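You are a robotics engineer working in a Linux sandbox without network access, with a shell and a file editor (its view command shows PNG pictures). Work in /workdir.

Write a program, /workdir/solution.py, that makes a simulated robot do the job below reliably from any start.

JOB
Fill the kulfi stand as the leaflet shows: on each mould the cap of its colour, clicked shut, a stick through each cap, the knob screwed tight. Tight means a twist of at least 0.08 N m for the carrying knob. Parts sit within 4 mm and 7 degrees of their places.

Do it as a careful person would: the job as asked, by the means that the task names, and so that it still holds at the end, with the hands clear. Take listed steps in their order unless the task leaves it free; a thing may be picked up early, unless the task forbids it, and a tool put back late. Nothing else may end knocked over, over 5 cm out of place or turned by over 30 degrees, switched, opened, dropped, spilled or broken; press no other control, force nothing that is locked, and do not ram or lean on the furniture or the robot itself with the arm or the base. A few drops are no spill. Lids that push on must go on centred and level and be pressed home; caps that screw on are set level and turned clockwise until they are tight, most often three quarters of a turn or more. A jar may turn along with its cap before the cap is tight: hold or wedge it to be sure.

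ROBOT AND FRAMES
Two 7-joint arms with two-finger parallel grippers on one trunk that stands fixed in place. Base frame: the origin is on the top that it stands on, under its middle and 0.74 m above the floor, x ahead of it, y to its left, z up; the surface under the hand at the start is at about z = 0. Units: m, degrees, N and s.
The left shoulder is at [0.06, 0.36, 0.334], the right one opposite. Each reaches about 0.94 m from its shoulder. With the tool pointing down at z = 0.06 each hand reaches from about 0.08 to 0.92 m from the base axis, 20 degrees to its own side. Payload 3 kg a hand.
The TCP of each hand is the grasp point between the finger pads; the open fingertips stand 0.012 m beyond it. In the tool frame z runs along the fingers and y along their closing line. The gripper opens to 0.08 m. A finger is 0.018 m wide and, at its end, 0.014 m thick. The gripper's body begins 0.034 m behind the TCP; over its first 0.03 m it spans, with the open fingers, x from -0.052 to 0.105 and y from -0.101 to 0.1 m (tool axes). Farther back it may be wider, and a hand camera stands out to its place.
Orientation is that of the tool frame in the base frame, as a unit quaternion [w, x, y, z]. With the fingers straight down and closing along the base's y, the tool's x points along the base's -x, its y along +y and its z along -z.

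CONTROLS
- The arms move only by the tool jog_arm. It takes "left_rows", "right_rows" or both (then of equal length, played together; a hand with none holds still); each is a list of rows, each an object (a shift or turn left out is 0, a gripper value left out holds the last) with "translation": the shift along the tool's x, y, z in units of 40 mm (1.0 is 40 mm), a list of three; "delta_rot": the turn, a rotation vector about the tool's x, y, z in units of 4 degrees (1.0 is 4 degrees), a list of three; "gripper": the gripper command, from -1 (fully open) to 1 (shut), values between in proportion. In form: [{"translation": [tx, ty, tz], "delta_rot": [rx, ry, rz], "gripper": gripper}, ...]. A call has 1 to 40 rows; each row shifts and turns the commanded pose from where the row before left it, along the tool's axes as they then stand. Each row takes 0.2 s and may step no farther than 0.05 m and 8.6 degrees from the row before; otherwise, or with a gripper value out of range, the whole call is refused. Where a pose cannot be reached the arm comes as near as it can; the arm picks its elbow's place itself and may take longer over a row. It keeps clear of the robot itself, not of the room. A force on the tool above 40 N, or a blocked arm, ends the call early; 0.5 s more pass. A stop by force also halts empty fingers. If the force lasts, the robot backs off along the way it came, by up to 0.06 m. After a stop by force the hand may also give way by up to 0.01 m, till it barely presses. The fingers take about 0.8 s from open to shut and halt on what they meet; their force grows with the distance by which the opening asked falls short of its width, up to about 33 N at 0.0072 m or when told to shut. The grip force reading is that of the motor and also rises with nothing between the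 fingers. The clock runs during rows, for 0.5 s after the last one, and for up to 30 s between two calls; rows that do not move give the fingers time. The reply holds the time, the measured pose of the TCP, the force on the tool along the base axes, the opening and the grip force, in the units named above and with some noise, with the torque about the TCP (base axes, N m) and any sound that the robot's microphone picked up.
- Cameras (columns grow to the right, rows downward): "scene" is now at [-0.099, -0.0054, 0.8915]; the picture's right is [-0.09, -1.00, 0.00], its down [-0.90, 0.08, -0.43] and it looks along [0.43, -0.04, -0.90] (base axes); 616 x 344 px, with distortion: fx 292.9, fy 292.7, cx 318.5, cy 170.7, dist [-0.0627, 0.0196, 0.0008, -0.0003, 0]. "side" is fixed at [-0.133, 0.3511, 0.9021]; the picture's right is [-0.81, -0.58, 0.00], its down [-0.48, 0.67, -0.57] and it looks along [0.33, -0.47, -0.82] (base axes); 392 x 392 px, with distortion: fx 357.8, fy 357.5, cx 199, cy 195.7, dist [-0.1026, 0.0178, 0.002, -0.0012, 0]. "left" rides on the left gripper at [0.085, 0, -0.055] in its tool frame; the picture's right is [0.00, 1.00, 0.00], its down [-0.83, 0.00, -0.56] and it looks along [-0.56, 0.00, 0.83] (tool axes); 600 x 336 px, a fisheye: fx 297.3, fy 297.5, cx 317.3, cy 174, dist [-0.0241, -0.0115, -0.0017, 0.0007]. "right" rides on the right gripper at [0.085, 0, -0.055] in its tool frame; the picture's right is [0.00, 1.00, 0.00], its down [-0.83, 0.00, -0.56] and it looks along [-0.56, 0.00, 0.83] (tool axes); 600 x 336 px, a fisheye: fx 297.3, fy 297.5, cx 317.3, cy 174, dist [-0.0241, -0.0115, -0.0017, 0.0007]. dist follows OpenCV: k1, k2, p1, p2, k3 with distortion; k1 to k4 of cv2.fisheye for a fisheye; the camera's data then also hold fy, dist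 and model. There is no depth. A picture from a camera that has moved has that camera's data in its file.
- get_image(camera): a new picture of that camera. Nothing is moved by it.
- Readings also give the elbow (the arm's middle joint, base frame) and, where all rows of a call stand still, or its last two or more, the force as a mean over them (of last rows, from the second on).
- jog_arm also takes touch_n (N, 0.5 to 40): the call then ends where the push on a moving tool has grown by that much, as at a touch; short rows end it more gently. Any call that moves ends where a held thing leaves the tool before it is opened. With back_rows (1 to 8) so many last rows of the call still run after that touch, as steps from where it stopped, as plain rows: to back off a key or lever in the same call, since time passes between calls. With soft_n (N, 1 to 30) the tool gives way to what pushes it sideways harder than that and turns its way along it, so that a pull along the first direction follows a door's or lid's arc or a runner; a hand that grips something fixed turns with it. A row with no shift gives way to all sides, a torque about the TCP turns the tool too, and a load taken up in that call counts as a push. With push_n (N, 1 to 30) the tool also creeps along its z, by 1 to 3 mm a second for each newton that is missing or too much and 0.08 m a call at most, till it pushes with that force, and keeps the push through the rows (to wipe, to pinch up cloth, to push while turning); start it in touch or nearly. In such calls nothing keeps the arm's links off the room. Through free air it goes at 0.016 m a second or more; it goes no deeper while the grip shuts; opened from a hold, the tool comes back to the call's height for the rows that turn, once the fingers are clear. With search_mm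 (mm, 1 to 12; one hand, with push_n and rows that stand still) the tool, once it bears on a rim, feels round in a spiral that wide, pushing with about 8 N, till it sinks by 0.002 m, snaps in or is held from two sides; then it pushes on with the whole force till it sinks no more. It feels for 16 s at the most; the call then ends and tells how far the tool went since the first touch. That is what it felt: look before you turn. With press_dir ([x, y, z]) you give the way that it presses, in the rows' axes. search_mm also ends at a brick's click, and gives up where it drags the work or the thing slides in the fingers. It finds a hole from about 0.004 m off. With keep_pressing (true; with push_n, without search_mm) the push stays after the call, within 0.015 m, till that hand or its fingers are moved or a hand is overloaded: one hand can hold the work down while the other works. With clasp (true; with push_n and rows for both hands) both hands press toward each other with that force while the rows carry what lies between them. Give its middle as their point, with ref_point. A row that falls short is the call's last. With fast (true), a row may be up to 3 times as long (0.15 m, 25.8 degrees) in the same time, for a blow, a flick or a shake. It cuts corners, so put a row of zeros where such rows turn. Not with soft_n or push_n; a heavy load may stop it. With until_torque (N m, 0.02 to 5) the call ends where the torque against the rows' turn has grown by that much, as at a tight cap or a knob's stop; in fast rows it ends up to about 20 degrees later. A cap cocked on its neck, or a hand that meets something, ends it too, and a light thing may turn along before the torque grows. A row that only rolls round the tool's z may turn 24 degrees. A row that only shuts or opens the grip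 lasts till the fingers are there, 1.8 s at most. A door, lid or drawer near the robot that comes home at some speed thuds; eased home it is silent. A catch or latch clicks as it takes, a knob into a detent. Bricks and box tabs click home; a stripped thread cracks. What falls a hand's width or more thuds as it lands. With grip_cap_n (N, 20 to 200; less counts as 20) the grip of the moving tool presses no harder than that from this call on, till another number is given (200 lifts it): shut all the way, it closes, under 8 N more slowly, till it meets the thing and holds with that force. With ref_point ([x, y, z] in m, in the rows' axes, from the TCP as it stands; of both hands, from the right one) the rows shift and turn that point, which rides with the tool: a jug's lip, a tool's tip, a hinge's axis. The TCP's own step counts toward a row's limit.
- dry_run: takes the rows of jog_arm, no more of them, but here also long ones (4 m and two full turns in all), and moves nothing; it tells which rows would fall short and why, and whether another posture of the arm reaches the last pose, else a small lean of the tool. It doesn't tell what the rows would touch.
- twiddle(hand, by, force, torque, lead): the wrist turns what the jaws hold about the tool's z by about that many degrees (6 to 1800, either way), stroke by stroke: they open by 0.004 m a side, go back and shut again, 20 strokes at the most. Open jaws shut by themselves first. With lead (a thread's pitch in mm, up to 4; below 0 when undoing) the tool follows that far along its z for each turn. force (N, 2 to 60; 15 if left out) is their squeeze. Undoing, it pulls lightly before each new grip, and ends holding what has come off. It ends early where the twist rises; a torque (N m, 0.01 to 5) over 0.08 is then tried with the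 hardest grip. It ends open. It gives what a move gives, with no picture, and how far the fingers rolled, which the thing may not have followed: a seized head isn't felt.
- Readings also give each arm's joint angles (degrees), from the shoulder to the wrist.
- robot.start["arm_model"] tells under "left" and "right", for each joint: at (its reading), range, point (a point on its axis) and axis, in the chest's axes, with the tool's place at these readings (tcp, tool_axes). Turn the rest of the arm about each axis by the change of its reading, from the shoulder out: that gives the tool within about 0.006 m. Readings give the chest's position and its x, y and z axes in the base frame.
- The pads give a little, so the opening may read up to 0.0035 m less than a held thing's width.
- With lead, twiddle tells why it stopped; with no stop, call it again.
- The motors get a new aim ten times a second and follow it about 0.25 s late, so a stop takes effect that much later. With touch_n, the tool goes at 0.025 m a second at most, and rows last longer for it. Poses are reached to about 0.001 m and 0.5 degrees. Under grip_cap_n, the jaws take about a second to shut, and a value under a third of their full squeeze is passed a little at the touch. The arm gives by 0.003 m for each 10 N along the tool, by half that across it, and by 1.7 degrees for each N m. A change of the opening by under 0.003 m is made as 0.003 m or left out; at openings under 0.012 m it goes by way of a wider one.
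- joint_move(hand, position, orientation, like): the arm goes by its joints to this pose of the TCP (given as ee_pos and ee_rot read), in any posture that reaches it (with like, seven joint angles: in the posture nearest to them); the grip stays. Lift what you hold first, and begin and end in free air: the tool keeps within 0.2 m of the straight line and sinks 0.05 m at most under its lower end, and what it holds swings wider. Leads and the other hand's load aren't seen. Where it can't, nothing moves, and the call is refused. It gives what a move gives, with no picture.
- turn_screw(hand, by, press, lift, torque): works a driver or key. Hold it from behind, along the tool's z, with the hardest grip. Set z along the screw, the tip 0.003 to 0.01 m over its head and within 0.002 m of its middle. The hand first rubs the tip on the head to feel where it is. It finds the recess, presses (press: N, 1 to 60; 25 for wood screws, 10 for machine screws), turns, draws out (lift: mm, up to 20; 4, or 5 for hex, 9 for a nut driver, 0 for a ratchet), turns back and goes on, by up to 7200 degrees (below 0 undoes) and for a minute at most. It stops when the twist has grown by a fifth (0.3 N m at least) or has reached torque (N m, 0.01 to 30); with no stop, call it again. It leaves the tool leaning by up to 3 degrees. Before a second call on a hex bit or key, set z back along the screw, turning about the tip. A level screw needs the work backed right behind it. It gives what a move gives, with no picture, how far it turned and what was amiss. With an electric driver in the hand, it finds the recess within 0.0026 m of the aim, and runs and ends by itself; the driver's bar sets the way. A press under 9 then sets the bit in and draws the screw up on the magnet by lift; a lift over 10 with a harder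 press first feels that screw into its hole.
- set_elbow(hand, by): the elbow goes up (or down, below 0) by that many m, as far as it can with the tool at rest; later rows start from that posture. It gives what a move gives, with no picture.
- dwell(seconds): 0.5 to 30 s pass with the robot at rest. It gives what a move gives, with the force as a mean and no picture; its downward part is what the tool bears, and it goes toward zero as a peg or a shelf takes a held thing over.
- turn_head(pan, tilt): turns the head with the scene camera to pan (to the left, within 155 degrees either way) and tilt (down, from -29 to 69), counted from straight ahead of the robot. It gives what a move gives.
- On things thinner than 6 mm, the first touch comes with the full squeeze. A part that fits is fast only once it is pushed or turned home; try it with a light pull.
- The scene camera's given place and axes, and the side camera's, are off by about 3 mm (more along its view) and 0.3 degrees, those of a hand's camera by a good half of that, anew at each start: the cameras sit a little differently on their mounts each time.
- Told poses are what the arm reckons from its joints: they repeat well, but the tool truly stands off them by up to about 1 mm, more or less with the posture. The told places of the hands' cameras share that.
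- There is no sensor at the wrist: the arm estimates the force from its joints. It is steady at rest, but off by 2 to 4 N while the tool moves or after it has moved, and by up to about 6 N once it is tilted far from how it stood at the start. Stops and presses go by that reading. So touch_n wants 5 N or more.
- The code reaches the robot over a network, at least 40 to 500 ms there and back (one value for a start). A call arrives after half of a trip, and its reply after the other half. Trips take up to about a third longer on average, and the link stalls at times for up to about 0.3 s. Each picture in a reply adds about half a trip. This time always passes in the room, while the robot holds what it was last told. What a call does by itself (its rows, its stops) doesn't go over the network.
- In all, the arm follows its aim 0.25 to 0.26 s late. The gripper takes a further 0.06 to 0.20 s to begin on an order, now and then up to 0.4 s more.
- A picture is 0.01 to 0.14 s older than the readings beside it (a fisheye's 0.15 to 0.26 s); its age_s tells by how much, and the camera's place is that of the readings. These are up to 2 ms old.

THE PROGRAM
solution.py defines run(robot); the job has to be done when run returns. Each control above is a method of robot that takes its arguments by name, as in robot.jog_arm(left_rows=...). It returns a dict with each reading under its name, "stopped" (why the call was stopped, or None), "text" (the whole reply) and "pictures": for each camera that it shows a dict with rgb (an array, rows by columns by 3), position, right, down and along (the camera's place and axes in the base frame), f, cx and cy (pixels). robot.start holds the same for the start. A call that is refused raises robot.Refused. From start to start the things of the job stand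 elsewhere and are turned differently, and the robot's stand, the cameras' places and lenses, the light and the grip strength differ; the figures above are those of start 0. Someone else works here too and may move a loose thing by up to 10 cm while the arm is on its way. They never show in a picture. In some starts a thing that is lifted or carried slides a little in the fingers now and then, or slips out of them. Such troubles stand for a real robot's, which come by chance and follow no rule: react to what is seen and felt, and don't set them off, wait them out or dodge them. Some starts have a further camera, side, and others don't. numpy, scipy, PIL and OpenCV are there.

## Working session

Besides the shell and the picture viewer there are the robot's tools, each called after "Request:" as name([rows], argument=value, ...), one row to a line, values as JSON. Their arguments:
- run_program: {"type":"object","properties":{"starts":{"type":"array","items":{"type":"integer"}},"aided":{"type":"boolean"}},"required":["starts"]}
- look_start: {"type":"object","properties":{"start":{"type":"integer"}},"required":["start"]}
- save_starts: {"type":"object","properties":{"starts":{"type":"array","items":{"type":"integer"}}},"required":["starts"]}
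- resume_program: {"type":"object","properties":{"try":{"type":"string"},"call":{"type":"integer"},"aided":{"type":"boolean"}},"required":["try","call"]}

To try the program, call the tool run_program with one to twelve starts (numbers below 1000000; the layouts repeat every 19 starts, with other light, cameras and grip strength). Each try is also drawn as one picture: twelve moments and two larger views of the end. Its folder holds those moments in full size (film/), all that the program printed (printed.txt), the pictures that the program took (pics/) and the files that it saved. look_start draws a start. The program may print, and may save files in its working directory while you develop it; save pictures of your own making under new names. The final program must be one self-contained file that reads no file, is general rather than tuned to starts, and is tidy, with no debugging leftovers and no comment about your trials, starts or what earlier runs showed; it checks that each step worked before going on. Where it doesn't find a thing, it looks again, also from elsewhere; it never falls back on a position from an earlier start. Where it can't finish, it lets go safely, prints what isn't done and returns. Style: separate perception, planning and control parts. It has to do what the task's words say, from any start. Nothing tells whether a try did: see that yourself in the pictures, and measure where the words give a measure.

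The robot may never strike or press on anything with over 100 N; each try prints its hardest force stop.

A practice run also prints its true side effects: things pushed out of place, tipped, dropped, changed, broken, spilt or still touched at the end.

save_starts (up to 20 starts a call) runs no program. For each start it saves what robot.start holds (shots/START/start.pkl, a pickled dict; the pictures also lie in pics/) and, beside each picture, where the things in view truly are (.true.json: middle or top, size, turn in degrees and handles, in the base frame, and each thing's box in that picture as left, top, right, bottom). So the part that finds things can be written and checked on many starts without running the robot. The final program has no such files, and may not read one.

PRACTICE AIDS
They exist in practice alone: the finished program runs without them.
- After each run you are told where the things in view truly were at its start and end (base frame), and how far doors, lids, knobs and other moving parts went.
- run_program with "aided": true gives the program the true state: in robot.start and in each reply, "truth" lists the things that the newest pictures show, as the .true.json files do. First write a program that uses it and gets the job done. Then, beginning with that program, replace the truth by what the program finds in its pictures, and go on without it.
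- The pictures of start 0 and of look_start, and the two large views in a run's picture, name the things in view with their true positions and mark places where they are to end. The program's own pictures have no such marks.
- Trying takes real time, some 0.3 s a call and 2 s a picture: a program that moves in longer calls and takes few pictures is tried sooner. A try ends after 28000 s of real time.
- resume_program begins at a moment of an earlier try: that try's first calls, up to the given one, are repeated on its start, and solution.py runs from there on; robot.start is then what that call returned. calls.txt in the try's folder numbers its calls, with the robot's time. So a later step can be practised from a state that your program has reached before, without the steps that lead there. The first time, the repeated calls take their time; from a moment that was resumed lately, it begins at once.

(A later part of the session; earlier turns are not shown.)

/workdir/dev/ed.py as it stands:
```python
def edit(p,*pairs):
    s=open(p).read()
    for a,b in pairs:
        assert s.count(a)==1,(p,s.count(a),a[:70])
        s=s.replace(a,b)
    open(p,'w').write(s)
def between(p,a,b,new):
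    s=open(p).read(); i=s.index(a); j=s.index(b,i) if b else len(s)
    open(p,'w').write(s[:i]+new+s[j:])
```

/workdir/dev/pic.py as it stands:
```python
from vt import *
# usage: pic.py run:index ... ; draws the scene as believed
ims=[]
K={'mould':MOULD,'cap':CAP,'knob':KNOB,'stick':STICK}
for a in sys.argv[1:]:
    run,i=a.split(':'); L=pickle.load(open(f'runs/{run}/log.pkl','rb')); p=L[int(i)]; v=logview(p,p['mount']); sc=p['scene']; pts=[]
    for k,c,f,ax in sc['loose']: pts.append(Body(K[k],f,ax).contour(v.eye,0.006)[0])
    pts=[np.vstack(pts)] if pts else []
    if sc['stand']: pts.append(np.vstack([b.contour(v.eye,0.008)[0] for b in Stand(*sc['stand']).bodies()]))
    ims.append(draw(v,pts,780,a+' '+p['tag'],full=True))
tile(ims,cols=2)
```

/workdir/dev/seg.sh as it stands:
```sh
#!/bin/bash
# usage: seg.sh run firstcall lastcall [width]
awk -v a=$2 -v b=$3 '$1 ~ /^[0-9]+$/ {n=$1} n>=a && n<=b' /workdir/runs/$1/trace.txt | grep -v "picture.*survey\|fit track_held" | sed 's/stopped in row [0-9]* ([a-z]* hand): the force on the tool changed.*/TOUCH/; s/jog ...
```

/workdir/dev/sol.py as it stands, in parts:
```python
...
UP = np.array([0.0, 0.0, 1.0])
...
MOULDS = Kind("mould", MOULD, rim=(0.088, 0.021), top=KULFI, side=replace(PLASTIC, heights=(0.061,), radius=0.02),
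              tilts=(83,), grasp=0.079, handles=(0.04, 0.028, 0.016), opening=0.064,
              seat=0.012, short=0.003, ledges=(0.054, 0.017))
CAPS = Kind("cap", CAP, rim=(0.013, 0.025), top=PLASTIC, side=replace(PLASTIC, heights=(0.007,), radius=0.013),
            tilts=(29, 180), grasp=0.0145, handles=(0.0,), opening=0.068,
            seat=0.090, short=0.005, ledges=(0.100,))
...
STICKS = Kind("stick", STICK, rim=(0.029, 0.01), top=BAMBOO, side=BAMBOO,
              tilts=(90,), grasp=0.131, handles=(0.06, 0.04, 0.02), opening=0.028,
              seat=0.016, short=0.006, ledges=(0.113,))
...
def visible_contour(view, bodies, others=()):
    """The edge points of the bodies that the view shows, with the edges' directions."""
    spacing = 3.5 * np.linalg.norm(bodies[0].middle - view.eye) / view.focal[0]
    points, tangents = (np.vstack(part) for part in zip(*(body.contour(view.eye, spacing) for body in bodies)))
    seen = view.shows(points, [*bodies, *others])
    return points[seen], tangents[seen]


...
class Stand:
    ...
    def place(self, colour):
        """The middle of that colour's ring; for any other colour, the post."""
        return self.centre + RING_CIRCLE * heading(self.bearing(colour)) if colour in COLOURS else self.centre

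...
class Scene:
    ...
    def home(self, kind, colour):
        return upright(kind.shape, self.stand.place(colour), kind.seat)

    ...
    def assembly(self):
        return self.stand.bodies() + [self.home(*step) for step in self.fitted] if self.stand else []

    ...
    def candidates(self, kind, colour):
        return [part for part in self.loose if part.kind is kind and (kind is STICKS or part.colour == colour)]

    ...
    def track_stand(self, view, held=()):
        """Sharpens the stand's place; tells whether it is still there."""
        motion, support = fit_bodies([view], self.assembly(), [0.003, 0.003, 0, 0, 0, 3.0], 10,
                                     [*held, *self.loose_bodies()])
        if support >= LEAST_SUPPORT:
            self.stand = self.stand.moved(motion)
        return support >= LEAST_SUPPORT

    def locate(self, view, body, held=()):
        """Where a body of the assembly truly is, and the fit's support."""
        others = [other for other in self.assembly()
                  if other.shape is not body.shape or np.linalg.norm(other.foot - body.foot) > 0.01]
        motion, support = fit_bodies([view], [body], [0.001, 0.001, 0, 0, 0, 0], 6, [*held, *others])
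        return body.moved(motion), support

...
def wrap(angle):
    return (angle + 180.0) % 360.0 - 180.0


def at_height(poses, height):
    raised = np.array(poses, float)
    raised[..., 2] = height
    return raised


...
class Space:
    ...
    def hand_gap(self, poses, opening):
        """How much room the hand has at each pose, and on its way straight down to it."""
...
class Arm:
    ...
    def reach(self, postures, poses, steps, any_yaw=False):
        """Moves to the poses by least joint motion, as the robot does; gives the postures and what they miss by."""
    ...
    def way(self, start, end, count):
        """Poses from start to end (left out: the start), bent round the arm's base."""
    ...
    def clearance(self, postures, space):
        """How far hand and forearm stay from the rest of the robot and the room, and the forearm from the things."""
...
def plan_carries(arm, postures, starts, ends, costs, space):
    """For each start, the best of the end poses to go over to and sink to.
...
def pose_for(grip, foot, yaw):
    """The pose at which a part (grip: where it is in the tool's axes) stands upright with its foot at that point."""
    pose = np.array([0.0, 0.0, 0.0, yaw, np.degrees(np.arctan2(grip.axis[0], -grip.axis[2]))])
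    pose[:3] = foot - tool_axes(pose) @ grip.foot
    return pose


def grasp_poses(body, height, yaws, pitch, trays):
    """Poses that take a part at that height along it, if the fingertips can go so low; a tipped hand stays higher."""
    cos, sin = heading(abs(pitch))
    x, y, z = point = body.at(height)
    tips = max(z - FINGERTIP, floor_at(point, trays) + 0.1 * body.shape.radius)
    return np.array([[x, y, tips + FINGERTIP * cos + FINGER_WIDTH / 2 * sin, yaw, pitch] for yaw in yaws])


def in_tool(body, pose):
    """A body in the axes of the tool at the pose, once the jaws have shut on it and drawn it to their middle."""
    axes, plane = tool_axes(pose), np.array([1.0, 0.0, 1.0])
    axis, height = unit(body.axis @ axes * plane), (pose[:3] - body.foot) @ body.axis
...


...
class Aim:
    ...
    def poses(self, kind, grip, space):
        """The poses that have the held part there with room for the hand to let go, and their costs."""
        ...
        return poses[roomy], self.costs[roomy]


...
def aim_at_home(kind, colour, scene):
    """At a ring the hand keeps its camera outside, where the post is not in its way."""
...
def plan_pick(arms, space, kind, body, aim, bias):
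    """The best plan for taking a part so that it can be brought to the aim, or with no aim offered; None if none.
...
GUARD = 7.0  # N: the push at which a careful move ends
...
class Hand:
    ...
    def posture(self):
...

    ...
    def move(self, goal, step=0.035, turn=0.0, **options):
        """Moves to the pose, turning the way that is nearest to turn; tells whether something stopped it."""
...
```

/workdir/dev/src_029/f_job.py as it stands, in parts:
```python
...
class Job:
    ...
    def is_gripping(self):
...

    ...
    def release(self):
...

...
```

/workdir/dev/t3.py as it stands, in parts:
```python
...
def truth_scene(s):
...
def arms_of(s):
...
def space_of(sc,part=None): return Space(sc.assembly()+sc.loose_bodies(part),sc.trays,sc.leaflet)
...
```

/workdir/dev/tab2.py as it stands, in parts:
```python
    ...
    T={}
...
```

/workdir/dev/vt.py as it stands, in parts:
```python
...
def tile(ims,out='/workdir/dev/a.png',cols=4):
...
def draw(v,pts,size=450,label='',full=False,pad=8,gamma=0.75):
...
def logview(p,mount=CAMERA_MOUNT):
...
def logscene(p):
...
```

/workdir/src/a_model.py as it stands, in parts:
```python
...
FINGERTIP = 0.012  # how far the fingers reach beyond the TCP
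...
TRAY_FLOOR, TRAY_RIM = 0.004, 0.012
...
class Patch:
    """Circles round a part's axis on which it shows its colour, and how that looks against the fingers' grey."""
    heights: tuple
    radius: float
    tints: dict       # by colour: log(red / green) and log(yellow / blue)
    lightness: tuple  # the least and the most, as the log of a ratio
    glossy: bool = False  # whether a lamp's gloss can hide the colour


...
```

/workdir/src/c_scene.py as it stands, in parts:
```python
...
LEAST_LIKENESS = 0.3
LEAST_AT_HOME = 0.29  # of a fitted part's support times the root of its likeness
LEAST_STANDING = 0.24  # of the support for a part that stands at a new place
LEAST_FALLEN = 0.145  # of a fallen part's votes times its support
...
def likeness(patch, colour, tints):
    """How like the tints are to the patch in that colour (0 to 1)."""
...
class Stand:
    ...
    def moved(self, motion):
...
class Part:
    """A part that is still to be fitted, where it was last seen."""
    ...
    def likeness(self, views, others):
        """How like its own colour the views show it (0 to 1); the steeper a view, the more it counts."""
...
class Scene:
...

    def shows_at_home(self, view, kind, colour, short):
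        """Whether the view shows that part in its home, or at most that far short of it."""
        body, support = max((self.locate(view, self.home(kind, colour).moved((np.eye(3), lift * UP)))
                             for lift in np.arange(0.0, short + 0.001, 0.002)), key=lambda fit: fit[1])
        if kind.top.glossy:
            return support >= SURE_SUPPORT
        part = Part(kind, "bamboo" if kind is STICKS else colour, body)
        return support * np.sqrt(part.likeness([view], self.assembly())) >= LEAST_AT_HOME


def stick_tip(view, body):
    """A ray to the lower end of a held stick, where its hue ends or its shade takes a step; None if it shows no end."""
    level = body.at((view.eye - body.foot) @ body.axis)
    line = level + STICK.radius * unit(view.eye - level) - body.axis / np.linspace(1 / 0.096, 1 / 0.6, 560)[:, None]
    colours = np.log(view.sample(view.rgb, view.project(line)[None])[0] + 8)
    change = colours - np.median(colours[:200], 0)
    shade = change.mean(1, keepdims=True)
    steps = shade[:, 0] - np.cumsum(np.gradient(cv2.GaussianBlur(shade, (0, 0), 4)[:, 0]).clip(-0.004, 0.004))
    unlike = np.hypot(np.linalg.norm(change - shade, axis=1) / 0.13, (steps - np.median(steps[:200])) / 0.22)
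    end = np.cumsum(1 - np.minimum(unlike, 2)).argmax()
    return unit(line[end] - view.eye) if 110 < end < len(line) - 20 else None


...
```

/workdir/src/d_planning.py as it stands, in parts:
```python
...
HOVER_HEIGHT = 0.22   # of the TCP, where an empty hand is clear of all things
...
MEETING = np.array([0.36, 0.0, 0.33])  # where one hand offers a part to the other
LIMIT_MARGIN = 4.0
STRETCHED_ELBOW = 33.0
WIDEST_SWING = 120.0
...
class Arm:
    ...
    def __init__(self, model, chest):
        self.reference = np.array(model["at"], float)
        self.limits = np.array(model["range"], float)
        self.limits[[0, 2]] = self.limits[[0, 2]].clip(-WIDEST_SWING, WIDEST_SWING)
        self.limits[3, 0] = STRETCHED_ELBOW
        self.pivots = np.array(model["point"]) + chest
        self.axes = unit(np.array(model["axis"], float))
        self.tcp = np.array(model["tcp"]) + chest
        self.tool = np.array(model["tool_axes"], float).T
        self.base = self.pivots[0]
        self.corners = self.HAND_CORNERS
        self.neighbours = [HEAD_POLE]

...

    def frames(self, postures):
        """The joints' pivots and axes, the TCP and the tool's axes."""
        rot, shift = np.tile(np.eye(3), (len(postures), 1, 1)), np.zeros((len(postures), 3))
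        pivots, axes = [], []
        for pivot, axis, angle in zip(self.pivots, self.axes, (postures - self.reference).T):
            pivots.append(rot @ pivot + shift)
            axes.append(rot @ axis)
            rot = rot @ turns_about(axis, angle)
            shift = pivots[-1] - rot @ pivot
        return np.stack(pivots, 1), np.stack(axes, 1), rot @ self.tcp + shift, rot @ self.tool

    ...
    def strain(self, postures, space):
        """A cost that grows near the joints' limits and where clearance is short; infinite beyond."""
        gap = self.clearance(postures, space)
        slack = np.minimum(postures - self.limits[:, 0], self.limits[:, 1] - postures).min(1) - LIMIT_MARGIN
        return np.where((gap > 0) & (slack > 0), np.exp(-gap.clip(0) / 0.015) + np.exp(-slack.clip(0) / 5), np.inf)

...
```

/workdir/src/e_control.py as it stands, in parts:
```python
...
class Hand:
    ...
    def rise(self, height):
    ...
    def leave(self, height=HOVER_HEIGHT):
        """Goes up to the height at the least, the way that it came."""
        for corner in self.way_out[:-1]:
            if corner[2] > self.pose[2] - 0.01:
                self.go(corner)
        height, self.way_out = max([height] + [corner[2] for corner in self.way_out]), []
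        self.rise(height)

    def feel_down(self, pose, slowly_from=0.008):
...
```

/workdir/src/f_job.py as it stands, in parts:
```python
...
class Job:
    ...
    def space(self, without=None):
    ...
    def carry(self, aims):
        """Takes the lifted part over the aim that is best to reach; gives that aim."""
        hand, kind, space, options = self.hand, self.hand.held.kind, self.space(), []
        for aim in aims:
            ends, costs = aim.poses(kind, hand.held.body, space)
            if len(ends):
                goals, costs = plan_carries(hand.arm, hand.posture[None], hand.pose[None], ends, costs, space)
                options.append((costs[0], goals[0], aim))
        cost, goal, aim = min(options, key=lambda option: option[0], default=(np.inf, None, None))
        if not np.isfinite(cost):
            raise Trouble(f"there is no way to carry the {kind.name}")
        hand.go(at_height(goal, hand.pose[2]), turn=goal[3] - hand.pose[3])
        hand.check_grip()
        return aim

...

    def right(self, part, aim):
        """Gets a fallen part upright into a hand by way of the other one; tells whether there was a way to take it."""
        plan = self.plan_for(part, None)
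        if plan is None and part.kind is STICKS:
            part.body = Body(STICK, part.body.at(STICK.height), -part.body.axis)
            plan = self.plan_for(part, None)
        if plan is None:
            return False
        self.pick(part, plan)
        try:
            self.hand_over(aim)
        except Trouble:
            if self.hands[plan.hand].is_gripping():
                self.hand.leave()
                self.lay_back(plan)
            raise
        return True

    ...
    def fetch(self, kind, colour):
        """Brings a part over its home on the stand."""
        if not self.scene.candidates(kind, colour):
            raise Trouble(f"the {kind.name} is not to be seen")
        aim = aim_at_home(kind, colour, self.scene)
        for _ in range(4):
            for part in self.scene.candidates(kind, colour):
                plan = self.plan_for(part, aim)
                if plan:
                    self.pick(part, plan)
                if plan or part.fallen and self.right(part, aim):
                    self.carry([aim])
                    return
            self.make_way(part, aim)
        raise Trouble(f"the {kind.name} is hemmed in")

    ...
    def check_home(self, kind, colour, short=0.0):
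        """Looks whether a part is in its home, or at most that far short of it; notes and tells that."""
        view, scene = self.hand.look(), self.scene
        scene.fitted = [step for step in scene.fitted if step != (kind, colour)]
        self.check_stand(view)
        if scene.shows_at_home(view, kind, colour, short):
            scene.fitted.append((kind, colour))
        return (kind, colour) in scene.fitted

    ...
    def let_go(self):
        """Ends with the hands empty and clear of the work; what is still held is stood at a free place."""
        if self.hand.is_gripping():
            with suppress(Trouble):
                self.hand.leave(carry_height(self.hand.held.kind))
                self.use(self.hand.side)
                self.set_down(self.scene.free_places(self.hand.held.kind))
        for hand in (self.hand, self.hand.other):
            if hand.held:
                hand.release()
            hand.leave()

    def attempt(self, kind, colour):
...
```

```bash
cd /workdir; export OMP_NUM_THREADS=1 OPENBLAS_NUM_THREADS=1; sed -n 1,40p dev/t3.py; grep -n "def pick" -A22 dev/src_029/f_job.py; grep -n "def leave" -A12 dev/src_029/e_control.py dev/src_029/f_job.py
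```

```text
from vt import *
from tab2 import things
names=dict(mango=0,pista=1,rose=2,malai=3,jamun=4)
ROOM=pickle.load(open('/workdir/dev/room.pkl','rb'))
def truth_scene(s):
    T,st=things(s); sc=Scene(); sc.stand=Stand(np.array(T['kulfi']['centre'][:2]),(T['kulfi']['yaw']-90-144)%72+144.)
    for n,k in names.items(): sc.loose.append(Part(MOULDS,COLOURS[k],upright(MOULD,T[n]['centre'],T[n]['foot_top_z'][0])))
    for n in COLOURS: sc.loose.append(Part(CAPS,n,upright(CAP,T[n]['centre'],0.004)))
    y,p=np.array(T['yellow']['centre']),np.array(T['pink']['centre']); sc.loose.append(Part(KNOBS,'black',upright(KNOB,y+0.1035*unit(y-p),0.004)))
    for x in st: sc.loose.append(Part(STICKS,'bamboo',upright(STICK,x,0.004)))
    if s in ROOM: sc.trays=[Tray(*t) for t in ROOM[s][0]]; sc.leaflet=ROOM[s][1]
    else:
        a=T['yellow']['yaw']+90; c=y[:2]+0.015*heading(a)-0.018*heading(a+90)
        sc.trays=[Tray(c,a),Tray(np.array([0.372,c[1]+0.597]),0.)]; sc.leaflet=np.array([0.552,c[1]+0.295])
    return sc
def arms_of(s):
    S=pickle.load(open(f'shots/{s}/start.pkl','rb'))
    arms={h:Arm(S['arm_model'][h],np.array(S['chest position'])) for h in HANDS}
    for h,o in(('left','right'),('right','left')): arms[h]=arms[h].among(arms[o].capsules(PARKED))
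    return arms
def space_of(sc,part=None): return Space(sc.assembly()+sc.loose_bodies(part),sc.trays,sc.leaflet)
if __name__=='__main__':
  for s in map(int,sys.argv[1:]):
    sc=truth_scene(s); arms=arms_of(s)
    use='right'; out=[]; t=time.time()
    for kind,c in STEPS:
        part=sc.candidates(kind,c)[0]; sp=space_of(sc,part)
        pl=plan_pick(arms,sp,kind,part.body,aim_at_home(kind,c,sc),lambda h,p:0.8*(h!=use))
        if pl is None: out.append('NONE')
        else:
            use=pl.hand; ok=plan_travel(arms[use],PARKED,pl.posture,sp) is not None
            out.append('%s%s:%.1f%s'%(use[0],'%+d'%pl.pose[4] if pl.pose[4] else '',pl.cost,'s'*int(pl.sidestep.any())+('' if ok else '!T')))
        sc.loose.remove(part); sc.fitted.append((kind,c))
    print(s,' '.join(out[:5]),'|',' '.join(out[5:10]),'|',out[10],'|',' '.join(out[11:]),'%.0fs'%(time.time()-t),flush=True)
100:    def pick(self, part, plan):
101-        """Takes a loose part and lifts it clear of all else."""
102-        self.approach(plan, part.kind.opening)
103-        hand, kind = self.hand, part.kind
104-        hand.go(lookout(plan, part.body.at(kind.rim[0])))
105-        pose = self.sight(part, plan.pose)
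106-        for corner in way_up(pose, plan.sidestep, HOVER_HEIGHT)[-2:0:-1] + [lifted(pose, CLOSE_OVER)]:
107-            hand.go(corner)
108-        hand.go(self.sight(part, pose))
109-        self.scene.take_up(part)
110-        hand.grip(0.0)
111-        self.hold(part, part.body, hand.axes, hand.pose[:3])
112-        self.held.body.foot[1] = 0.0
113-        self.check_grip()
114-        self.leave(carry_height(kind))
115-        self.check_grip()
116-
117-    def leave(self, height=HOVER_HEIGHT):
118-        """Takes the hand up to the height, the way that it came."""
119-        for corner in self.way_out[:-1]:
120-            if corner[2] > self.hand.pose[2] - 0.01:
121-                self.hand.go(corner)
122-        self.way_out = []
dev/src_029/f_job.py:117:    def leave(self, height=HOVER_HEIGHT):
dev/src_029/f_job.py-118-        """Takes the hand up to the height, the way that it came."""
dev/src_029/f_job.py-119-        for corner in self.way_out[:-1]:
dev/src_029/f_job.py-120-            if corner[2] > self.hand.pose[2] - 0.01:
dev/src_029/f_job.py-121-                self.hand.go(corner)
dev/src_029/f_job.py-122-        self.way_out = []
dev/src_029/f_job.py-123-        self.hand.rise(height)
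dev/src_029/f_job.py-124-
dev/src_029/f_job.py-125-    def carry(self, aims):
dev/src_029/f_job.py-126-        """Takes the lifted part over the aim that is best to reach; gives that aim."""
dev/src_029/f_job.py-127-        hand, kind, space, options = self.hand, self.held.kind, self.space(), []
dev/src_029/f_job.py-128-        for aim in aims:
dev/src_029/f_job.py-129-            ends, costs = aim.poses(kind, self.held.body, space)
```

```bash
cd /workdir; export OMP_NUM_THREADS=1 OPENBLAS_NUM_THREADS=1; cat > dev/t66.py <<'E'
from t3 import *
for run,i,s,h,q,pose in [('034_start54',40,16,'left',[22,19,51,120,-20,50,-50],[0.242,-0.1846,0.2208,-135,0]),('034_start54',63,16,'left',[16,60,78,96,-60,77,-60],[0.255,-0.2686,0.2201,-164.9,0]),('034_start52',73,14,'right',[41,14,15,118,-5,48,0],[0.3833,0.1253,0.2208,59.9,-0.2])]:
    p=pickle.load(open(f'runs/{run}/log.pkl','rb'))[i]; sc=logscene(p); t=truth_scene(s); sc.trays,sc.leaflet=t.trays,t.leaflet
    colour=p['tag'].split('-')[0]; part=sc.candidates(CAPS,colour)[0]; sp=space_of(sc,part); arm=arms_of(s)[h]
    aim=aim_at_home(CAPS,colour,sc); g=grasp_poses(part.body,CAPS.grasp,[pose[3]],0,sc.trays)[0]
    ends,costs=aim.poses(CAPS,in_tool(part.body,g),sp); print(run,ends.round(3))
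    for z in (0.1995,0.21,0.22):
        ps=at_height(np.array([pose],float),z); qq,_=arm.reach(np.array([q],float),ps,5)
        for e,c in zip(ends,costs):
            goal,cost=plan_carries(arm,qq,ps,e[None],np.array([c]),sp); print('  ',z,goal[0,3].round(),cost.round(2),end='')
        print()
    pl=plan_pick(arms_of(s),sp,CAPS,part.body,aim,lambda hh,p:0.8*(hh!=h)); print(pl.hand,pl.pose.round(3),pl.posture.round(),pl.cost)
E
python3 dev/t66.py
```

```text
034_start54 [[ 0.348  0.058  0.104 86.277  0.   ]
 [ 0.348  0.058  0.104 98.277  0.   ]]
   0.1995 -274.0 [inf]   0.1995 -262.0 [inf]
   0.21 -274.0 [inf]   0.21 -262.0 [inf]
   0.22 -274.0 [inf]   0.22 -262.0 [inf]
left [   0.242   -0.184    0.019 -140.       0.   ] [  2.   3.  64. 120.  -3.  58. -73.] 1.9748034324448382
034_start54 [[  0.316   0.176   0.104 -58.      0.   ]
 [  0.316   0.176   0.104 -70.      0.   ]]
   0.1995 -58.0 [2.62]   0.1995 -70.0 [2.73]
   0.21 -58.0 [inf]   0.21 -70.0 [inf]
   0.22 -58.0 [inf]   0.22 -70.0 [inf]
left [   0.256   -0.269    0.019 -150.       0.   ] [  8.  59.  88.  92. -59.  87. -52.] 3.4050980480379005
034_start52 [[  0.301  -0.036   0.104 -59.283   0.   ]]
   0.1995 -59.0 [1.52]
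   0.21 -59.0 [1.53]
   0.22 -59.0 [1.54]
right [ 0.384  0.126  0.019 60.     0.   ] [ 43.   8.  14. 113.  -2.  60.  -2.] 1.8276928713099834
```

```bash
cd /workdir; export OMP_NUM_THREADS=1 OPENBLAS_NUM_THREADS=1; cat > dev/t67.py <<'E'
from t3 import *
for run,i,s,h,q,pose,yaw in [('034_start54',40,16,'left',[22,19,51,120,-20,50,-50],[0.242,-0.1846,0.2208,-135,0],-262),('034_start54',63,16,'left',[16,60,78,96,-60,77,-60],[0.255,-0.2686,0.2201,-164.9,0],-58),('034_start52',73,14,'right',[41,14,15,118,-5,48,0],[0.3833,0.1253,0.2208,59.9,-0.2],-59)]:
    p=pickle.load(open(f'runs/{run}/log.pkl','rb'))[i]; sc=logscene(p); t=truth_scene(s); sc.trays,sc.leaflet=t.trays,t.leaflet
    colour=p['tag'].split('-')[0]; part=sc.candidates(CAPS,colour)[0]; sp=space_of(sc,part); arm=arms_of(s)[h]
    aim=aim_at_home(CAPS,colour,sc); g=grasp_poses(part.body,CAPS.grasp,[pose[3]],0,sc.trays)[0]
    grip=in_tool(part.body,g); ends=np.array([pose_for(grip,aim.foot,wrap(y)) for y in aim.yaws]); print(run,ends[:,3].round(),sp.hand_gap(ends,CAPS.opening))
    for z in (0.1995,0.22):
        ps=at_height(np.array([pose],float),z); qq,_=arm.reach(np.array([q],float),ps,5); goal=np.r_[ends[0,:3],yaw,0][None]
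        G=[];S=[]
        for a,b in((ps,at_height(goal,z)),(at_height(goal,z),goal)):
            for w in arm.way(a,b,12):
                qq,m=arm.reach(qq,w,3); G.append(arm.clearance(qq,sp)[0]); S.append(np.minimum(qq-arm.limits[:,0],arm.limits[:,1]-qq).min())
        print('  ',z,np.min(G).round(4),np.argmin(G),np.min(S).round(1),np.argmin(S),qq.round())
E
python3 dev/t67.py; dev/seg.sh 034_start6 396 404 200
```

```text
034_start54 [86. 74. 98.] [0.0067 0.0002 0.0046]
   0.1995 0.0976 0 -21.2 11 [[ -11.   11.   53.  152.  -22.   23. -200.]]
   0.22 0.0972 0 -20.4 11 [[  -5.    9.   48.  153.  -18.   22. -202.]]
034_start54 [-58. -70. -46.] [0.0067 0.0046 0.0002]
   0.1995 0.0285 22 4.4 11 [[-74.  40.  91. 165. -72.  42.  25.]]
   0.22 0.0285 22 1.0 11 [[-74.  41.  91. 165. -72.  43.  26.]]
034_start52 [-59. -71. -47.] [0.0067 0.0002 0.0002]
   0.1995 0.0917 23 4.8 23 [[ 41.   4.  12. 156.  -2.  20. 114.]]
   0.22 0.0922 23 4.4 23 [[ 39.   4.  14. 156.  -3.  20. 115.]]
398 t700.0 l j6 ouch_n=7.0 [ 0.3386 -0.3055 0.0586] [-25.1 0.1] F[-1.2 0.5 0.7] w0.068 q[77,52,-12,82,13,48,35] 
 picture 70 green-cap sight<grasp
 truth: stick [0.447, -0.365, 0.007] tilt 90
 fit track_part n1 r10 support 0.39 foot [ 0.3383 -0.3056 0.004 ] moved [-0.3 0.5 0. ] turn [0. 0. 0.]
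401 t703.6 l j2 ouch_n=7.0 [ 0.3392 -0.3056 0.0189] [-25.1 0.1] F[-2.6 -1.4 1.3] w0.068 q[76,56,-11,80,14,45,35] 
402 t705.3 l j1 [ 0.3388 -0.3058 0.0189] [-25.1 0.1] F[-2.6 -1.3 1.4] w0.0491 q[76,56,-11,80,14,45,35] 
403 t707.3 l j7 [ 0.3391 -0.3053 0.2205] [-25.1 0.1] F[-1.5 -1.1 -1.4] w0.0491 q[78,38,-15,81,10,62,37] 
!! there is no way to carry the cap
404 t709.1 l j4 [ 0.3046 -0.2184 0.2213] [-36. -0.1] F[-1.2 -0.9 0. ] w0.0491 q[80,21,-14,108,6,52,27] 
 picture 71 green-cap look_at_held<look_at_held
 truth: stick [0.447, -0.365, 0.007] tilt 90
 truth: green mould cap [0.339, -0.305, 0.016] -> [0.305, -0.218, 0.217] tilt 0 yaw -88.0
 held cap by [-1.6 -0. 1.4] turn 0.0 foot in tool [-1.2 -0. 16.3]
```

```bash
cd /workdir; export OMP_NUM_THREADS=1 OPENBLAS_NUM_THREADS=1; cat > /tmp/e.py <<'E'
import sys; sys.path.insert(0,'dev')
from ed import *
edit('src/d_planning.py',
('LIMIT_MARGIN = 4.0\n','LIMIT_MARGIN = 4.0    # what a plan keeps from the joints\' limits, as the true way differs a little\n'),
('''        self.corners = self.HAND_CORNERS
''','''        self.margin = LIMIT_MARGIN
        self.corners = self.HAND_CORNERS
'''),
('''    def frames(self, postures):
''','''    def without_margin(self):
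        arm = copy(self)
        arm.margin = 0.0
        return arm

    def frames(self, postures):
'''),
('.min(1) - LIMIT_MARGIN','.min(1) - self.margin'))
edit('src/f_job.py',
('''        hand, kind, space, options = self.hand, self.hand.held.kind, self.space(), []
        for aim in aims:
            ends, costs = aim.poses(kind, hand.held.body, space)
            if len(ends):
                goals, costs = plan_carries(hand.arm, ''','''        hand, kind, space, options = self.hand, self.hand.held.kind, self.space(), []
        arm = hand.arm.without_margin()
        for aim in aims:
            ends, costs = aim.poses(kind, hand.held.body, space)
            if len(ends):
                goals, costs = plan_carries(arm, '''))
edit('src/e_control.py',
('''    def leave(self, height=HOVER_HEIGHT):
        """Goes up to the height at the least, the way that it came."""
''','''    def leave(self, height=None):
        """Goes up the way that it came, to the height or else to where it hovered."""
'''),
('''        height, self.way_out = max([height] + [corner[2] for corner in self.way_out]), []
        self.rise(height)
''','''        hover, self.way_out = max([HOVER_HEIGHT] + [corner[2] for corner in self.way_out]), []
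        self.rise(height or hover)
'''))
E
python3 /tmp/e.py
cat > dev/t68.py <<'E'
from vt import *
ims=[]
for run,i,k in [('034_start52',17,MOULDS),('034_start52',12,MOULDS),('034_start52',100,STICKS),('034_start53',17,MOULDS)]:
    p=pickle.load(open(f'runs/{run}/log.pkl','rb'))[i]; sc=logscene(p); v=logview(p,p['mount']); colour=p['tag'].split('-')[0]
    sc.fitted=[s for s in sc.fitted if s!=(k,colour)]; sc.track_stand(v)
    b,s=sc.locate(v,sc.home(k,colour)); print(p['tag'],s,v.faint)
    ims.append(draw(v,[visible_contour(v,[b],sc.assembly())[0]],380,f'{run}:{i} {s:.2f}',pad=25))
tile(ims)
E
python3 dev/t68.py
```

```text
green-mould check_home<take_step 0.25614144250109644 3.6109262
yellow-mould check_home<take_step 0.4431956674355509 3.6406467
green-stick check_home<take_step 0.30911213270740673 3.6619618
green-mould look_at_held<look_at_held 0.056976216700503735 2.6343632
```

View /workdir/dev/a.png

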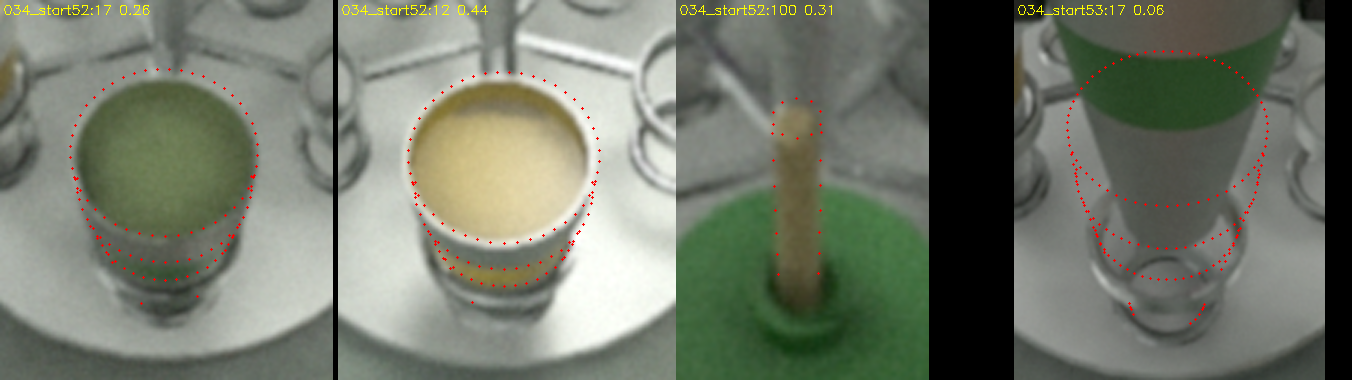

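```bash
cd /workdir; export OMP_NUM_THREADS=1 OPENBLAS_NUM_THREADS=1; cat > /tmp/e.py <<'E'
import sys; sys.path.insert(0,'dev')
from ed import *
edit('src/c_scene.py',
('''LEAST_AT_HOME = 0.29  # of a fitted part's support times the root of its likeness
''','''LEAST_AT_HOME, SURELY_AT_HOME = 0.22, 0.29  # of the evidence for a part that was set on, and for one that was not
'''))
between('src/c_scene.py','    def shows_at_home','\n\ndef stick_tip','''    def evidence_at_home(self, view, kind, colour, short):
        """How well edges and colour bear out that the part is in its home, or at most that far short of it."""
        body, support = max((self.locate(view, self.home(kind, colour).moved((np.eye(3), lift * UP)))
                             for lift in np.arange(0.0, short + 0.001, 0.002)), key=lambda fit: fit[1])
        part = Part(kind, "bamboo" if kind is STICKS else colour, body)
        return support if kind.top.glossy else support * np.sqrt(part.likeness([view], self.assembly()))
''')
edit('src/f_job.py',
('''        scene.fitted = [step for step in scene.fitted if step != (kind, colour)]
''','''        least = LEAST_AT_HOME if (kind, colour) in scene.fitted else SURELY_AT_HOME
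        scene.fitted = [step for step in scene.fitted if step != (kind, colour)]
'''),
('if scene.shows_at_home(view, kind, colour, short):','if scene.evidence_at_home(view, kind, colour, short) >= least:'))
E
python3 /tmp/e.py; python3 dev/pic.py 034_start8:148 034_start8:149 034_start11:140 034_start11:141; python3 - <<'E'
import pickle
for r in (8,11):
    for t in pickle.load(open(f'/workdir/runs/034_start{r}/end_truth.pkl','rb')):
        if 'stick' in t['name'] and 10<t['tilt']<170: print(t)
E
```

```text
{'name': 'bamboo stick', 'centre': [0.421, -0.145, 0.015], 'size': [0.006, 0.006, 0.14], 'yaw': -175.0, 'tilt': 90, 'foot_top_z': [0.011, 0.019]}
{'name': 'bamboo stick', 'centre': [0.467, -0.183, 0.011], 'size': [0.006, 0.006, 0.14], 'yaw': -166.0, 'tilt': 94, 'foot_top_z': [0.003, 0.02]}
```

View /workdir/dev/a.png

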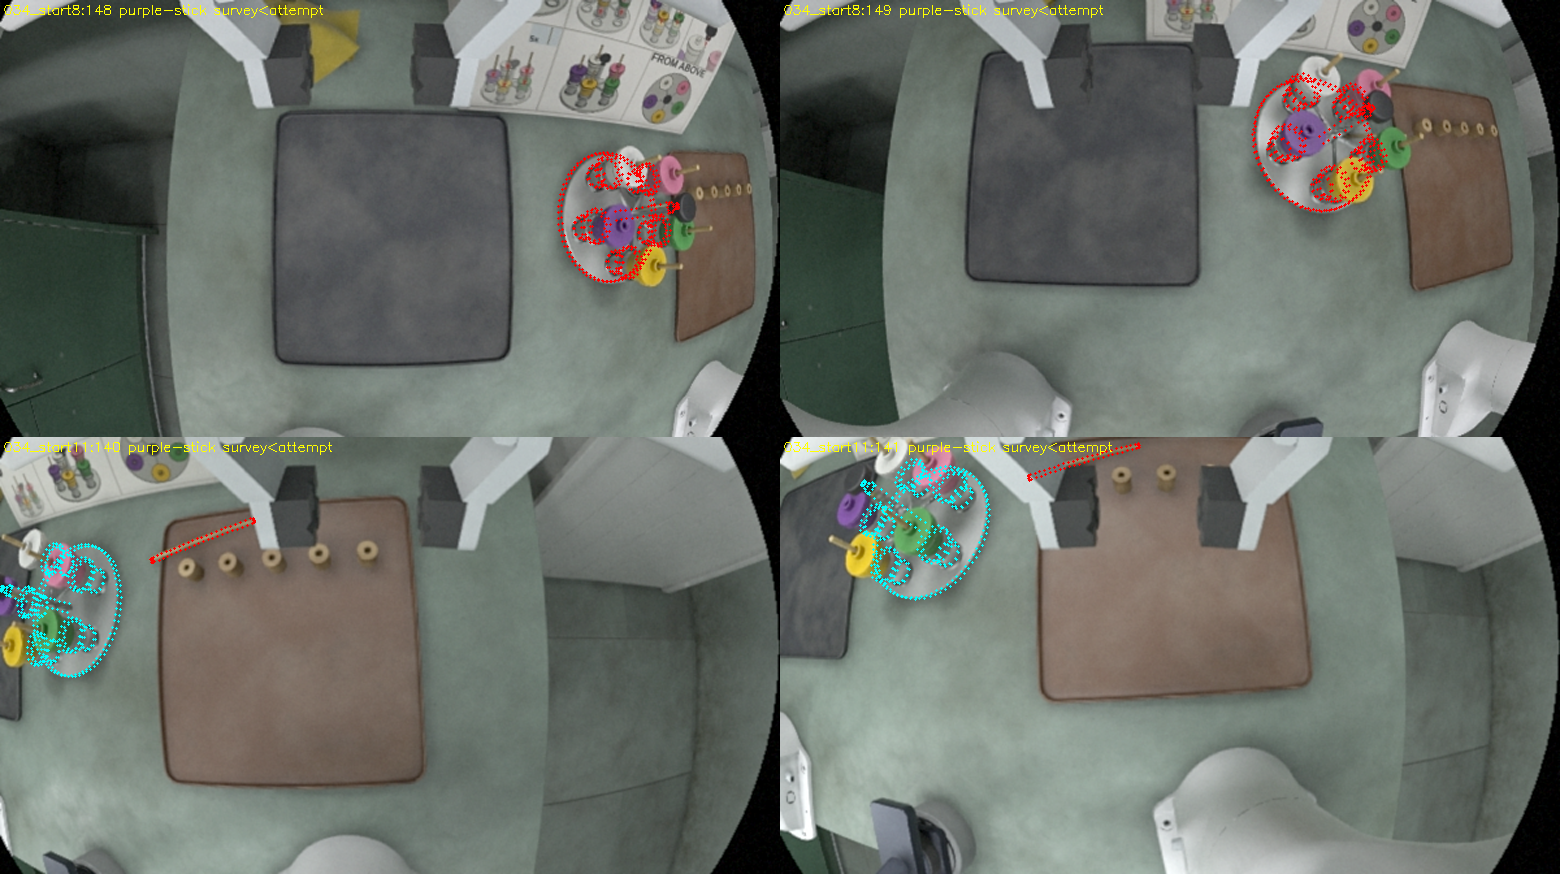

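```bash
cd /workdir; dev/seg.sh 034_start6 640 700 170 | cut -c1-170
```

```text
640 t1249.2 r j8 ouch_n=7.0 [0.4458 0.0443 0.1468] [-152.5 0. ] F[-1.6 -1.4 5.8] w0.0059 q[39,18,7,125,-4,37,-159] ["TOUCH
641 t1250.2 r j1 [0.4458 0.0443 0.1467] [-152.5 -0.1] F[-1.3 -1.4 5.2] w0.0279 q[39,18,7,125,-4,37,-159] 
642 t1251.4 r j3 [0.4453 0.0443 0.2202] [-152.5 0.1] F[ 0.5 -0.5 1.8] w0.0279 q[38,10,8,124,-2,46,-160] 
 picture 112 white-stick check_home<take_step
 truth: stick [0.447, -0.365, 0.007] tilt 90
 fit track_stand n26 r10 support 0.39 foot [0.3872 0.0161 0. ] moved [-0.1 -0.3 0. ] turn [0. 0. 0.1]
 fit locate n1 r6 support 0.41 foot [0.4461 0.0458 0.016 ] moved [2.1 0.1 0. ] turn [0. 0. 0.]
== purple-stick
645 t1255.2 r j3 [0.4447 0.0436 0.3103] [-152.5 0.1] F[ 2.5 -0.4 2.6] w0.0279 q[37,3,9,118,0,58,-161] 
646 t1256.4 r joi [0.376 0.0793 0.3104] [-129.9 -0.1] F[ 0.6 -1.9 0.8] w0.0279 q[40,0,14,122,0,58,-176] 14.1 
647 t1257.7 r j3 [0.3764 0.0787 0.2322] [-129.9 -0. ] F[ 0.7 -1.6 1.4] w0.0279 q[40,6,14,127,-2,47,-174] 
648 t1258.5 r j1 [0.3764 0.0784 0.2319] [-129.9 -0. ] F[-0.1 -2. 1.8] w0.0279 q[40,6,14,127,-2,47,-174] 
 picture 113 purple-stick check_home<finds_at_home
 truth: stick [0.447, -0.365, 0.007] tilt 90
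 fit track_stand n27 r10 support 0.38 foot [0.3875 0.0164 0. ] moved [0.3 0.3 0. ] turn [ 0. 0. -0.3]
 fit locate n1 r6 support 0.18 foot [0.3746 0.0792 0.016 ] moved [-2.6 -0.4 0. ] turn [0. 0. 0.]
 fit locate n1 r6 support 0.18 foot [0.3754 0.08 0.018 ] moved [-1.8 0.4 0. ] turn [0. 0. 0.]
 fit locate n1 r6 support 0.12 foot [0.3777 0.0777 0.02 ] moved [ 0.5 -1.9 0. ] turn [0. 0. 0.]
 fit locate n1 r6 support 0.13 foot [0.3785 0.0785 0.022 ] moved [ 1.3 -1.1 0. ] turn [0. 0. 0.]
651 t1264.4 r j3 [0.3761 0.0775 0.3098] [-129.9 -0. ] F[ 0.6 -0.2 1.5] w0.0279 q[40,0,15,122,0,58,-176] 
652 t1267.5 r joi [ 0.5523 -0.4297 0.4059] [103. -5.3] F[-0.5 -1. 2.5] w0.0279 q[20,-12,-28,120,0,72,-110] 0.3 
653 t1270.6 r joi [ 0.2108 -0.7932 0.3859] [-18.3 -8. ] F[-0.8 -0.5 0.9] w0.0279 q[0,-24,-70,118,0,85,-46] 0.8 
654 t1274.0 l joi [0.2725 0.3891 0.5154] [-73.4 -24.2] F[-0.7 -1.1 -1.2] w0.0279 q[7,-64,-19,140,8,99,-73] 0.7 
655 t1276.6 l joi [0.5043 0.1969 0.4729] [-126.9 13.9] F[-1.1 -1.3 -0.6] w0.0279 q[38,-26,-12,129,-18,62,-92] 1.1 
656 t1278.6 l joi [ 0.3543 -0.2391 0.31 ] [147.8 38.1] F[-0.4 -0.7 -1.4] w0.0279 q[67,11,-3,117,-47,26,-109] 3.7 
657 t1281.0 l j5 [ 0.3977 -0.3297 0.2202] [147.7 38.1] F[-2.5 -1. -1.8] w0.0279 q[68,35,-5,95,-46,24,-109] 
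658 t1281.8 l j1 [ 0.3977 -0.3296 0.22 ] [147.7 38.1] F[-2.4 -0.9 -1.8] w0.0279 q[68,35,-5,95,-46,24,-109] 
659 t1282.6 l j1 [ 0.3977 -0.3296 0.22 ] [147.7 38.1] F[-2.4 -1. -1.8] w0.0279 q[68,35,-5,95,-46,24,-109] 
 picture 114 purple-stick sight<grasp
 truth: stick [0.447, -0.365, 0.007] tilt 90
 fit track_part n1 r20 support 0.47 foot [ 0.5039 -0.4084 0.0028] moved [-1.3 -1.3 0.5] turn [-0. 0.4 0.3]
662 t1290.9 l j6 ouch_n=7.0 [ 0.3992 -0.3298 0.0594] [147.7 38.1] F[-1.5 -1.6 -1.2] w0.0279 q[73,53,-12,88,-55,14,-93] 
 picture 115 purple-stick sight<grasp
 truth: stick [0.447, -0.365, 0.007] tilt 90
 fit track_part n1 r10 support 0.44 foot [ 0.504 -0.4087 0.0045] moved [-0.2 0.2 1.7] turn [ 0. 1.6 -0.6]
665 t1294.5 l j2 ouch_n=7.0 [ 0.4 -0.3285 0.0199] [147.3 38.1] F[-1.7 -1.4 -0.4] w0.0279 q[73,59,-14,84,-57,11,-90] 
666 t1295.7 l j1 [ 0.3986 -0.3293 0.02 ] [147.2 38.2] F[-3. -2.4 1. ] w0.0046 q[73,59,-14,84,-57,11,-90] 
667 t1298.3 l j10 [ 0.3989 -0.3288 0.3165] [147.4 38. ] F[-0.9 -1.4 -1.4] w0.0046 q[63,27,2,93,-40,33,-118] 
668 t1302.2 l j16 [ 0.4241 -0.1889 0.3171] [-143.9 -49.7] F[-2.2 -2.1 -1.1] w0.0046 q[31,26,16,93,44,76,-115] 
 picture 116 purple-stick look_at_held<look_at_held
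!! the held stick can't be made out
671 t1309.3 l j5 ouch_n=7.0 [ 0.4248 -0.1889 0.1862] [-144. -50.1] F[-1.2 -1.2 -0.4] w0.0046 q[33,36,15,96,45,67,-124] 
672 t1311.6 l j2 ouch_n=7.0 [ 0.4247 -0.1886 0.1445] [-144. -50.1] F[-1.4 -1. -0.4] w0.0046 q[33,40,15,95,45,64,-126] 
673 t1313.9 l j8 ouch_n=7.0 [ 0.4251 -0.1892 0.1355] [-144. -50.] F[-0.9 -0.4 -0.4] w0.0046 q[34,41,14,95,46,64,-127] ["TOUCH
674 t1315.1 l j1 [ 0.4249 -0.1887 0.1354] [-144. -50.1] F[-1.3 -0.7 -0.6] w0.0276 q[34,41,14,95,46,64,-127] 
675 t1316.3 l j3 [ 0.4244 -0.1887 0.2192] [-143.9 -50. ] F[-2.2 -1.5 -2. ] w0.0276 q[32,33,15,96,45,69,-122] 
676 t1318.9 l j3 [ 0.4238 -0.1887 0.3098] [-143.9 -49.8] F[-1.4 -0.9 -2.1] w0.0276 q[31,26,16,93,44,76,-115] 
677 t1322.2 l joi [ 0.4155 -0.1948 0.3104] [-70. -0.2] F[-1.6 -1.1 -2.4] w0.0276 q[55,20,3,94,-1,65,-12] 0.8 
678 t1323.4 l j3 [ 0.4152 -0.1955 0.2206] [-70. -0.2] F[-1.4 -1.1 -0.1] w0.0276 q[54,26,3,100,-2,54,-12] 
679 t1324.2 l j1 [ 0.4152 -0.1952 0.2207] [-70. -0.2] F[-1.4 -1. -0.3] w0.0276 q[54,26,3,100,-2,54,-12] 
680 t1325.0 l j1 [ 0.4152 -0.1953 0.2207] [-70. -0.2] F[-1.4 -1. -0.4] w0.0276 q[54,26,3,100,-2,54,-12] 
 picture 117 purple-stick sight<grasp
 fit track_part n2 r10 support 0.47 foot [ 0.4161 -0.1941 0.004 ] moved [-1.2 0.3 0. ] turn [0. 0. 0.]
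683 t1328.7 l j2 ouch_n=7.0 [ 0.4157 -0.1935 0.1757] [-70. -0.1] F[-1.2 -1.1 1.3] w0.0276 q[54,29,3,102,-2,49,-12] 
 picture 118 purple-stick sight<grasp
 fit track_part n2 r10 support 0.46 foot [ 0.4165 -0.1943 0.004 ] moved [0.2 0.4 0. ] turn [0. 0. 0.]
686 t1332.2 l j2 ouch_n=7.0 [ 0.4165 -0.194 0.1355] [-70. -0.2] F[-0.8 -0.8 0. ] w0.0276 q[54,33,3,102,-2,45,-11] 
687 t1333.4 l j1 [ 0.4165 -0.194 0.1356] [-70. -0.2] F[-0.7 -0.7 0.1] w0.006 q[54,33,3,102,-2,45,-11] 
688 t1335.2 l j6 [ 0.416 -0.1937 0.3164] [-70. -0.1] F[-0.1 -0.7 -1.2] w0.006 q[53,20,5,94,-2,66,-12] 
689 t1337.9 l j10 [0.3767 0.0801 0.3167] [-80.7 -0.3] F[-1.4 -1.8 0.3] w0.006 q[42,-21,-1,143,0,57,-39] 
 picture 119 purple-stick look_at_held<look_at_held
 held stick by [-0. -0. -0.3] turn 0.0 foot in tool [ -0.8 -0.3 131.3]
 fit track_stand n27 r10 support 0.39 foot [0.3865 0.0162 0. ] moved [-1. -0.3 0. ] turn [ 0. 0. -0.]
692 t1340.6 l j2 [0.377 0.0794 0.2726] [-80.8 0.3] F[-1.6 -0.8 -1. ] w0.006 q[42,-17,0,146,-1,51,-39] 
 picture 120 purple-stick look_at_held<look_at_held
 held stick by [-0. -0.3 -1.5] turn 0.0 foot in tool [ -0.6 -0.6 129.8]
 fit track_stand n27 r10 support 0.37 foot [0.387 0.0157 0. ] moved [ 0.5 -0.5 0. ] turn [ 0. 0. -0.1]
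 fit locate n1 r6 support 0.56 foot [0.377 0.0785 0.09 ] moved [ 0.2 -0.4 0. ] turn [0. 0. 0.]
695 t1343.3 l j1 [0.3778 0.0786 0.2717] [-80.8 0.4] F[-1.7 -0.8 -0.2] w0.006 q[42,-17,0,146,-1,50,-39] 
696 t1344.7 l j1 ouch_n=7.0 [0.3775 0.0786 0.2517] [-80.8 0.3] F[-2.1 -0.8 1.4] w0.006 q[42,-15,0,148,-1,47,-39] 
697 t1346.9 l j8 ouch_n=7.0 [0.3773 0.0787 0.2362] [-80.8 0.3] F[-1.9 -1.3 -0.2] w0.006 q[42,-13,0,149,-1,44,-39] 
698 t1350.8 l j3 ouch_n=7.0 [0.3776 0.0786 0.1543] [-80.8 0.3] F[-2. -1.8 -0.4] w0.006 q[41,-2,0,152,-1,30,-39] 
699 t1352.7 l j8 ouch_n=7.0 [0.3779 0.0783 0.1475] [-80.7 0.3] F[-2.7 -2.2 0.5] w0.006 q[41,-1,0,152,-1,29,-38] ["TOUCH
700 t1353.7 l j1 [0.3779 0.0783 0.1474] [-80.7 0.3] F[-2.7 -2.3 0. ] w0.0279 q[41,-1,0,152,-1,29,-38] 
```

```bash
cd /workdir; export OMP_NUM_THREADS=1 OPENBLAS_NUM_THREADS=1; cat > /tmp/e.py <<'E'
import sys; sys.path.insert(0,'dev')
from ed import *
edit('src/a_model.py',
('''    tints: dict       # by colour: log(red / green) and log(yellow / blue)
    lightness: tuple  # the least and the most, as the log of a ratio
''','''    tints: dict           # by colour: log(red / green) and log(yellow / blue)
    lightness: tuple      # the least and the most, as the log of a ratio
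'''))
edit('src/f_job.py',
('    def right(self, part, aim):','    def take_upright(self, part, aim):'),
('self.right(part, aim)','self.take_upright(part, aim)'),
('''            if hand.held:
                hand.release()
            hand.leave()
''','''            if hand.is_gripping():
                with suppress(Trouble):
                    hand.move(at_height(hand.pose, TRAY_FLOOR + FINGERTIP), touch_n=GUARD)
            if hand.held:
                hand.release()
            hand.leave()
'''),
('''"""Ends with the hands empty and clear of the work; what is still held is stood at a free place."""''',
 '''"""Ends with the hands empty and clear; what is held is stood at a free place, or else lowered till it rests."""'''))
E
python3 /tmp/e.py; python3 dev/t3.py 0 14 16; dev/build.sh dev/harness.py
```

```text
0 r:0.5 r:0.9 r:0.2 r:0.0 r-14:3.4 | l:2.5 l-14:4.7 l:1.1 l:3.5 NONE | r+14:4.0 | r:1.0 r:1.3 r:0.6 r:0.5 r:0.9 28s
14 r:1.1 r:0.9 r:0.1 r:0.1 r:2.0 | l:1.7 l-14:4.4 l:1.2 l:3.9 NONE | r+14:4.9 | r:1.7 r:1.5 r:0.9 r:0.8 r:0.7 30s
16 r:0.7 l:3.1 l-14:3.2 l:1.8 r-14:4.7 | l:2.4 l:2.1 l:1.2 l:1.1 l:3.3 | l:0.7 | l:0.8 l:0.7 l:0.2 l:0.3 l:1.4 39s
```

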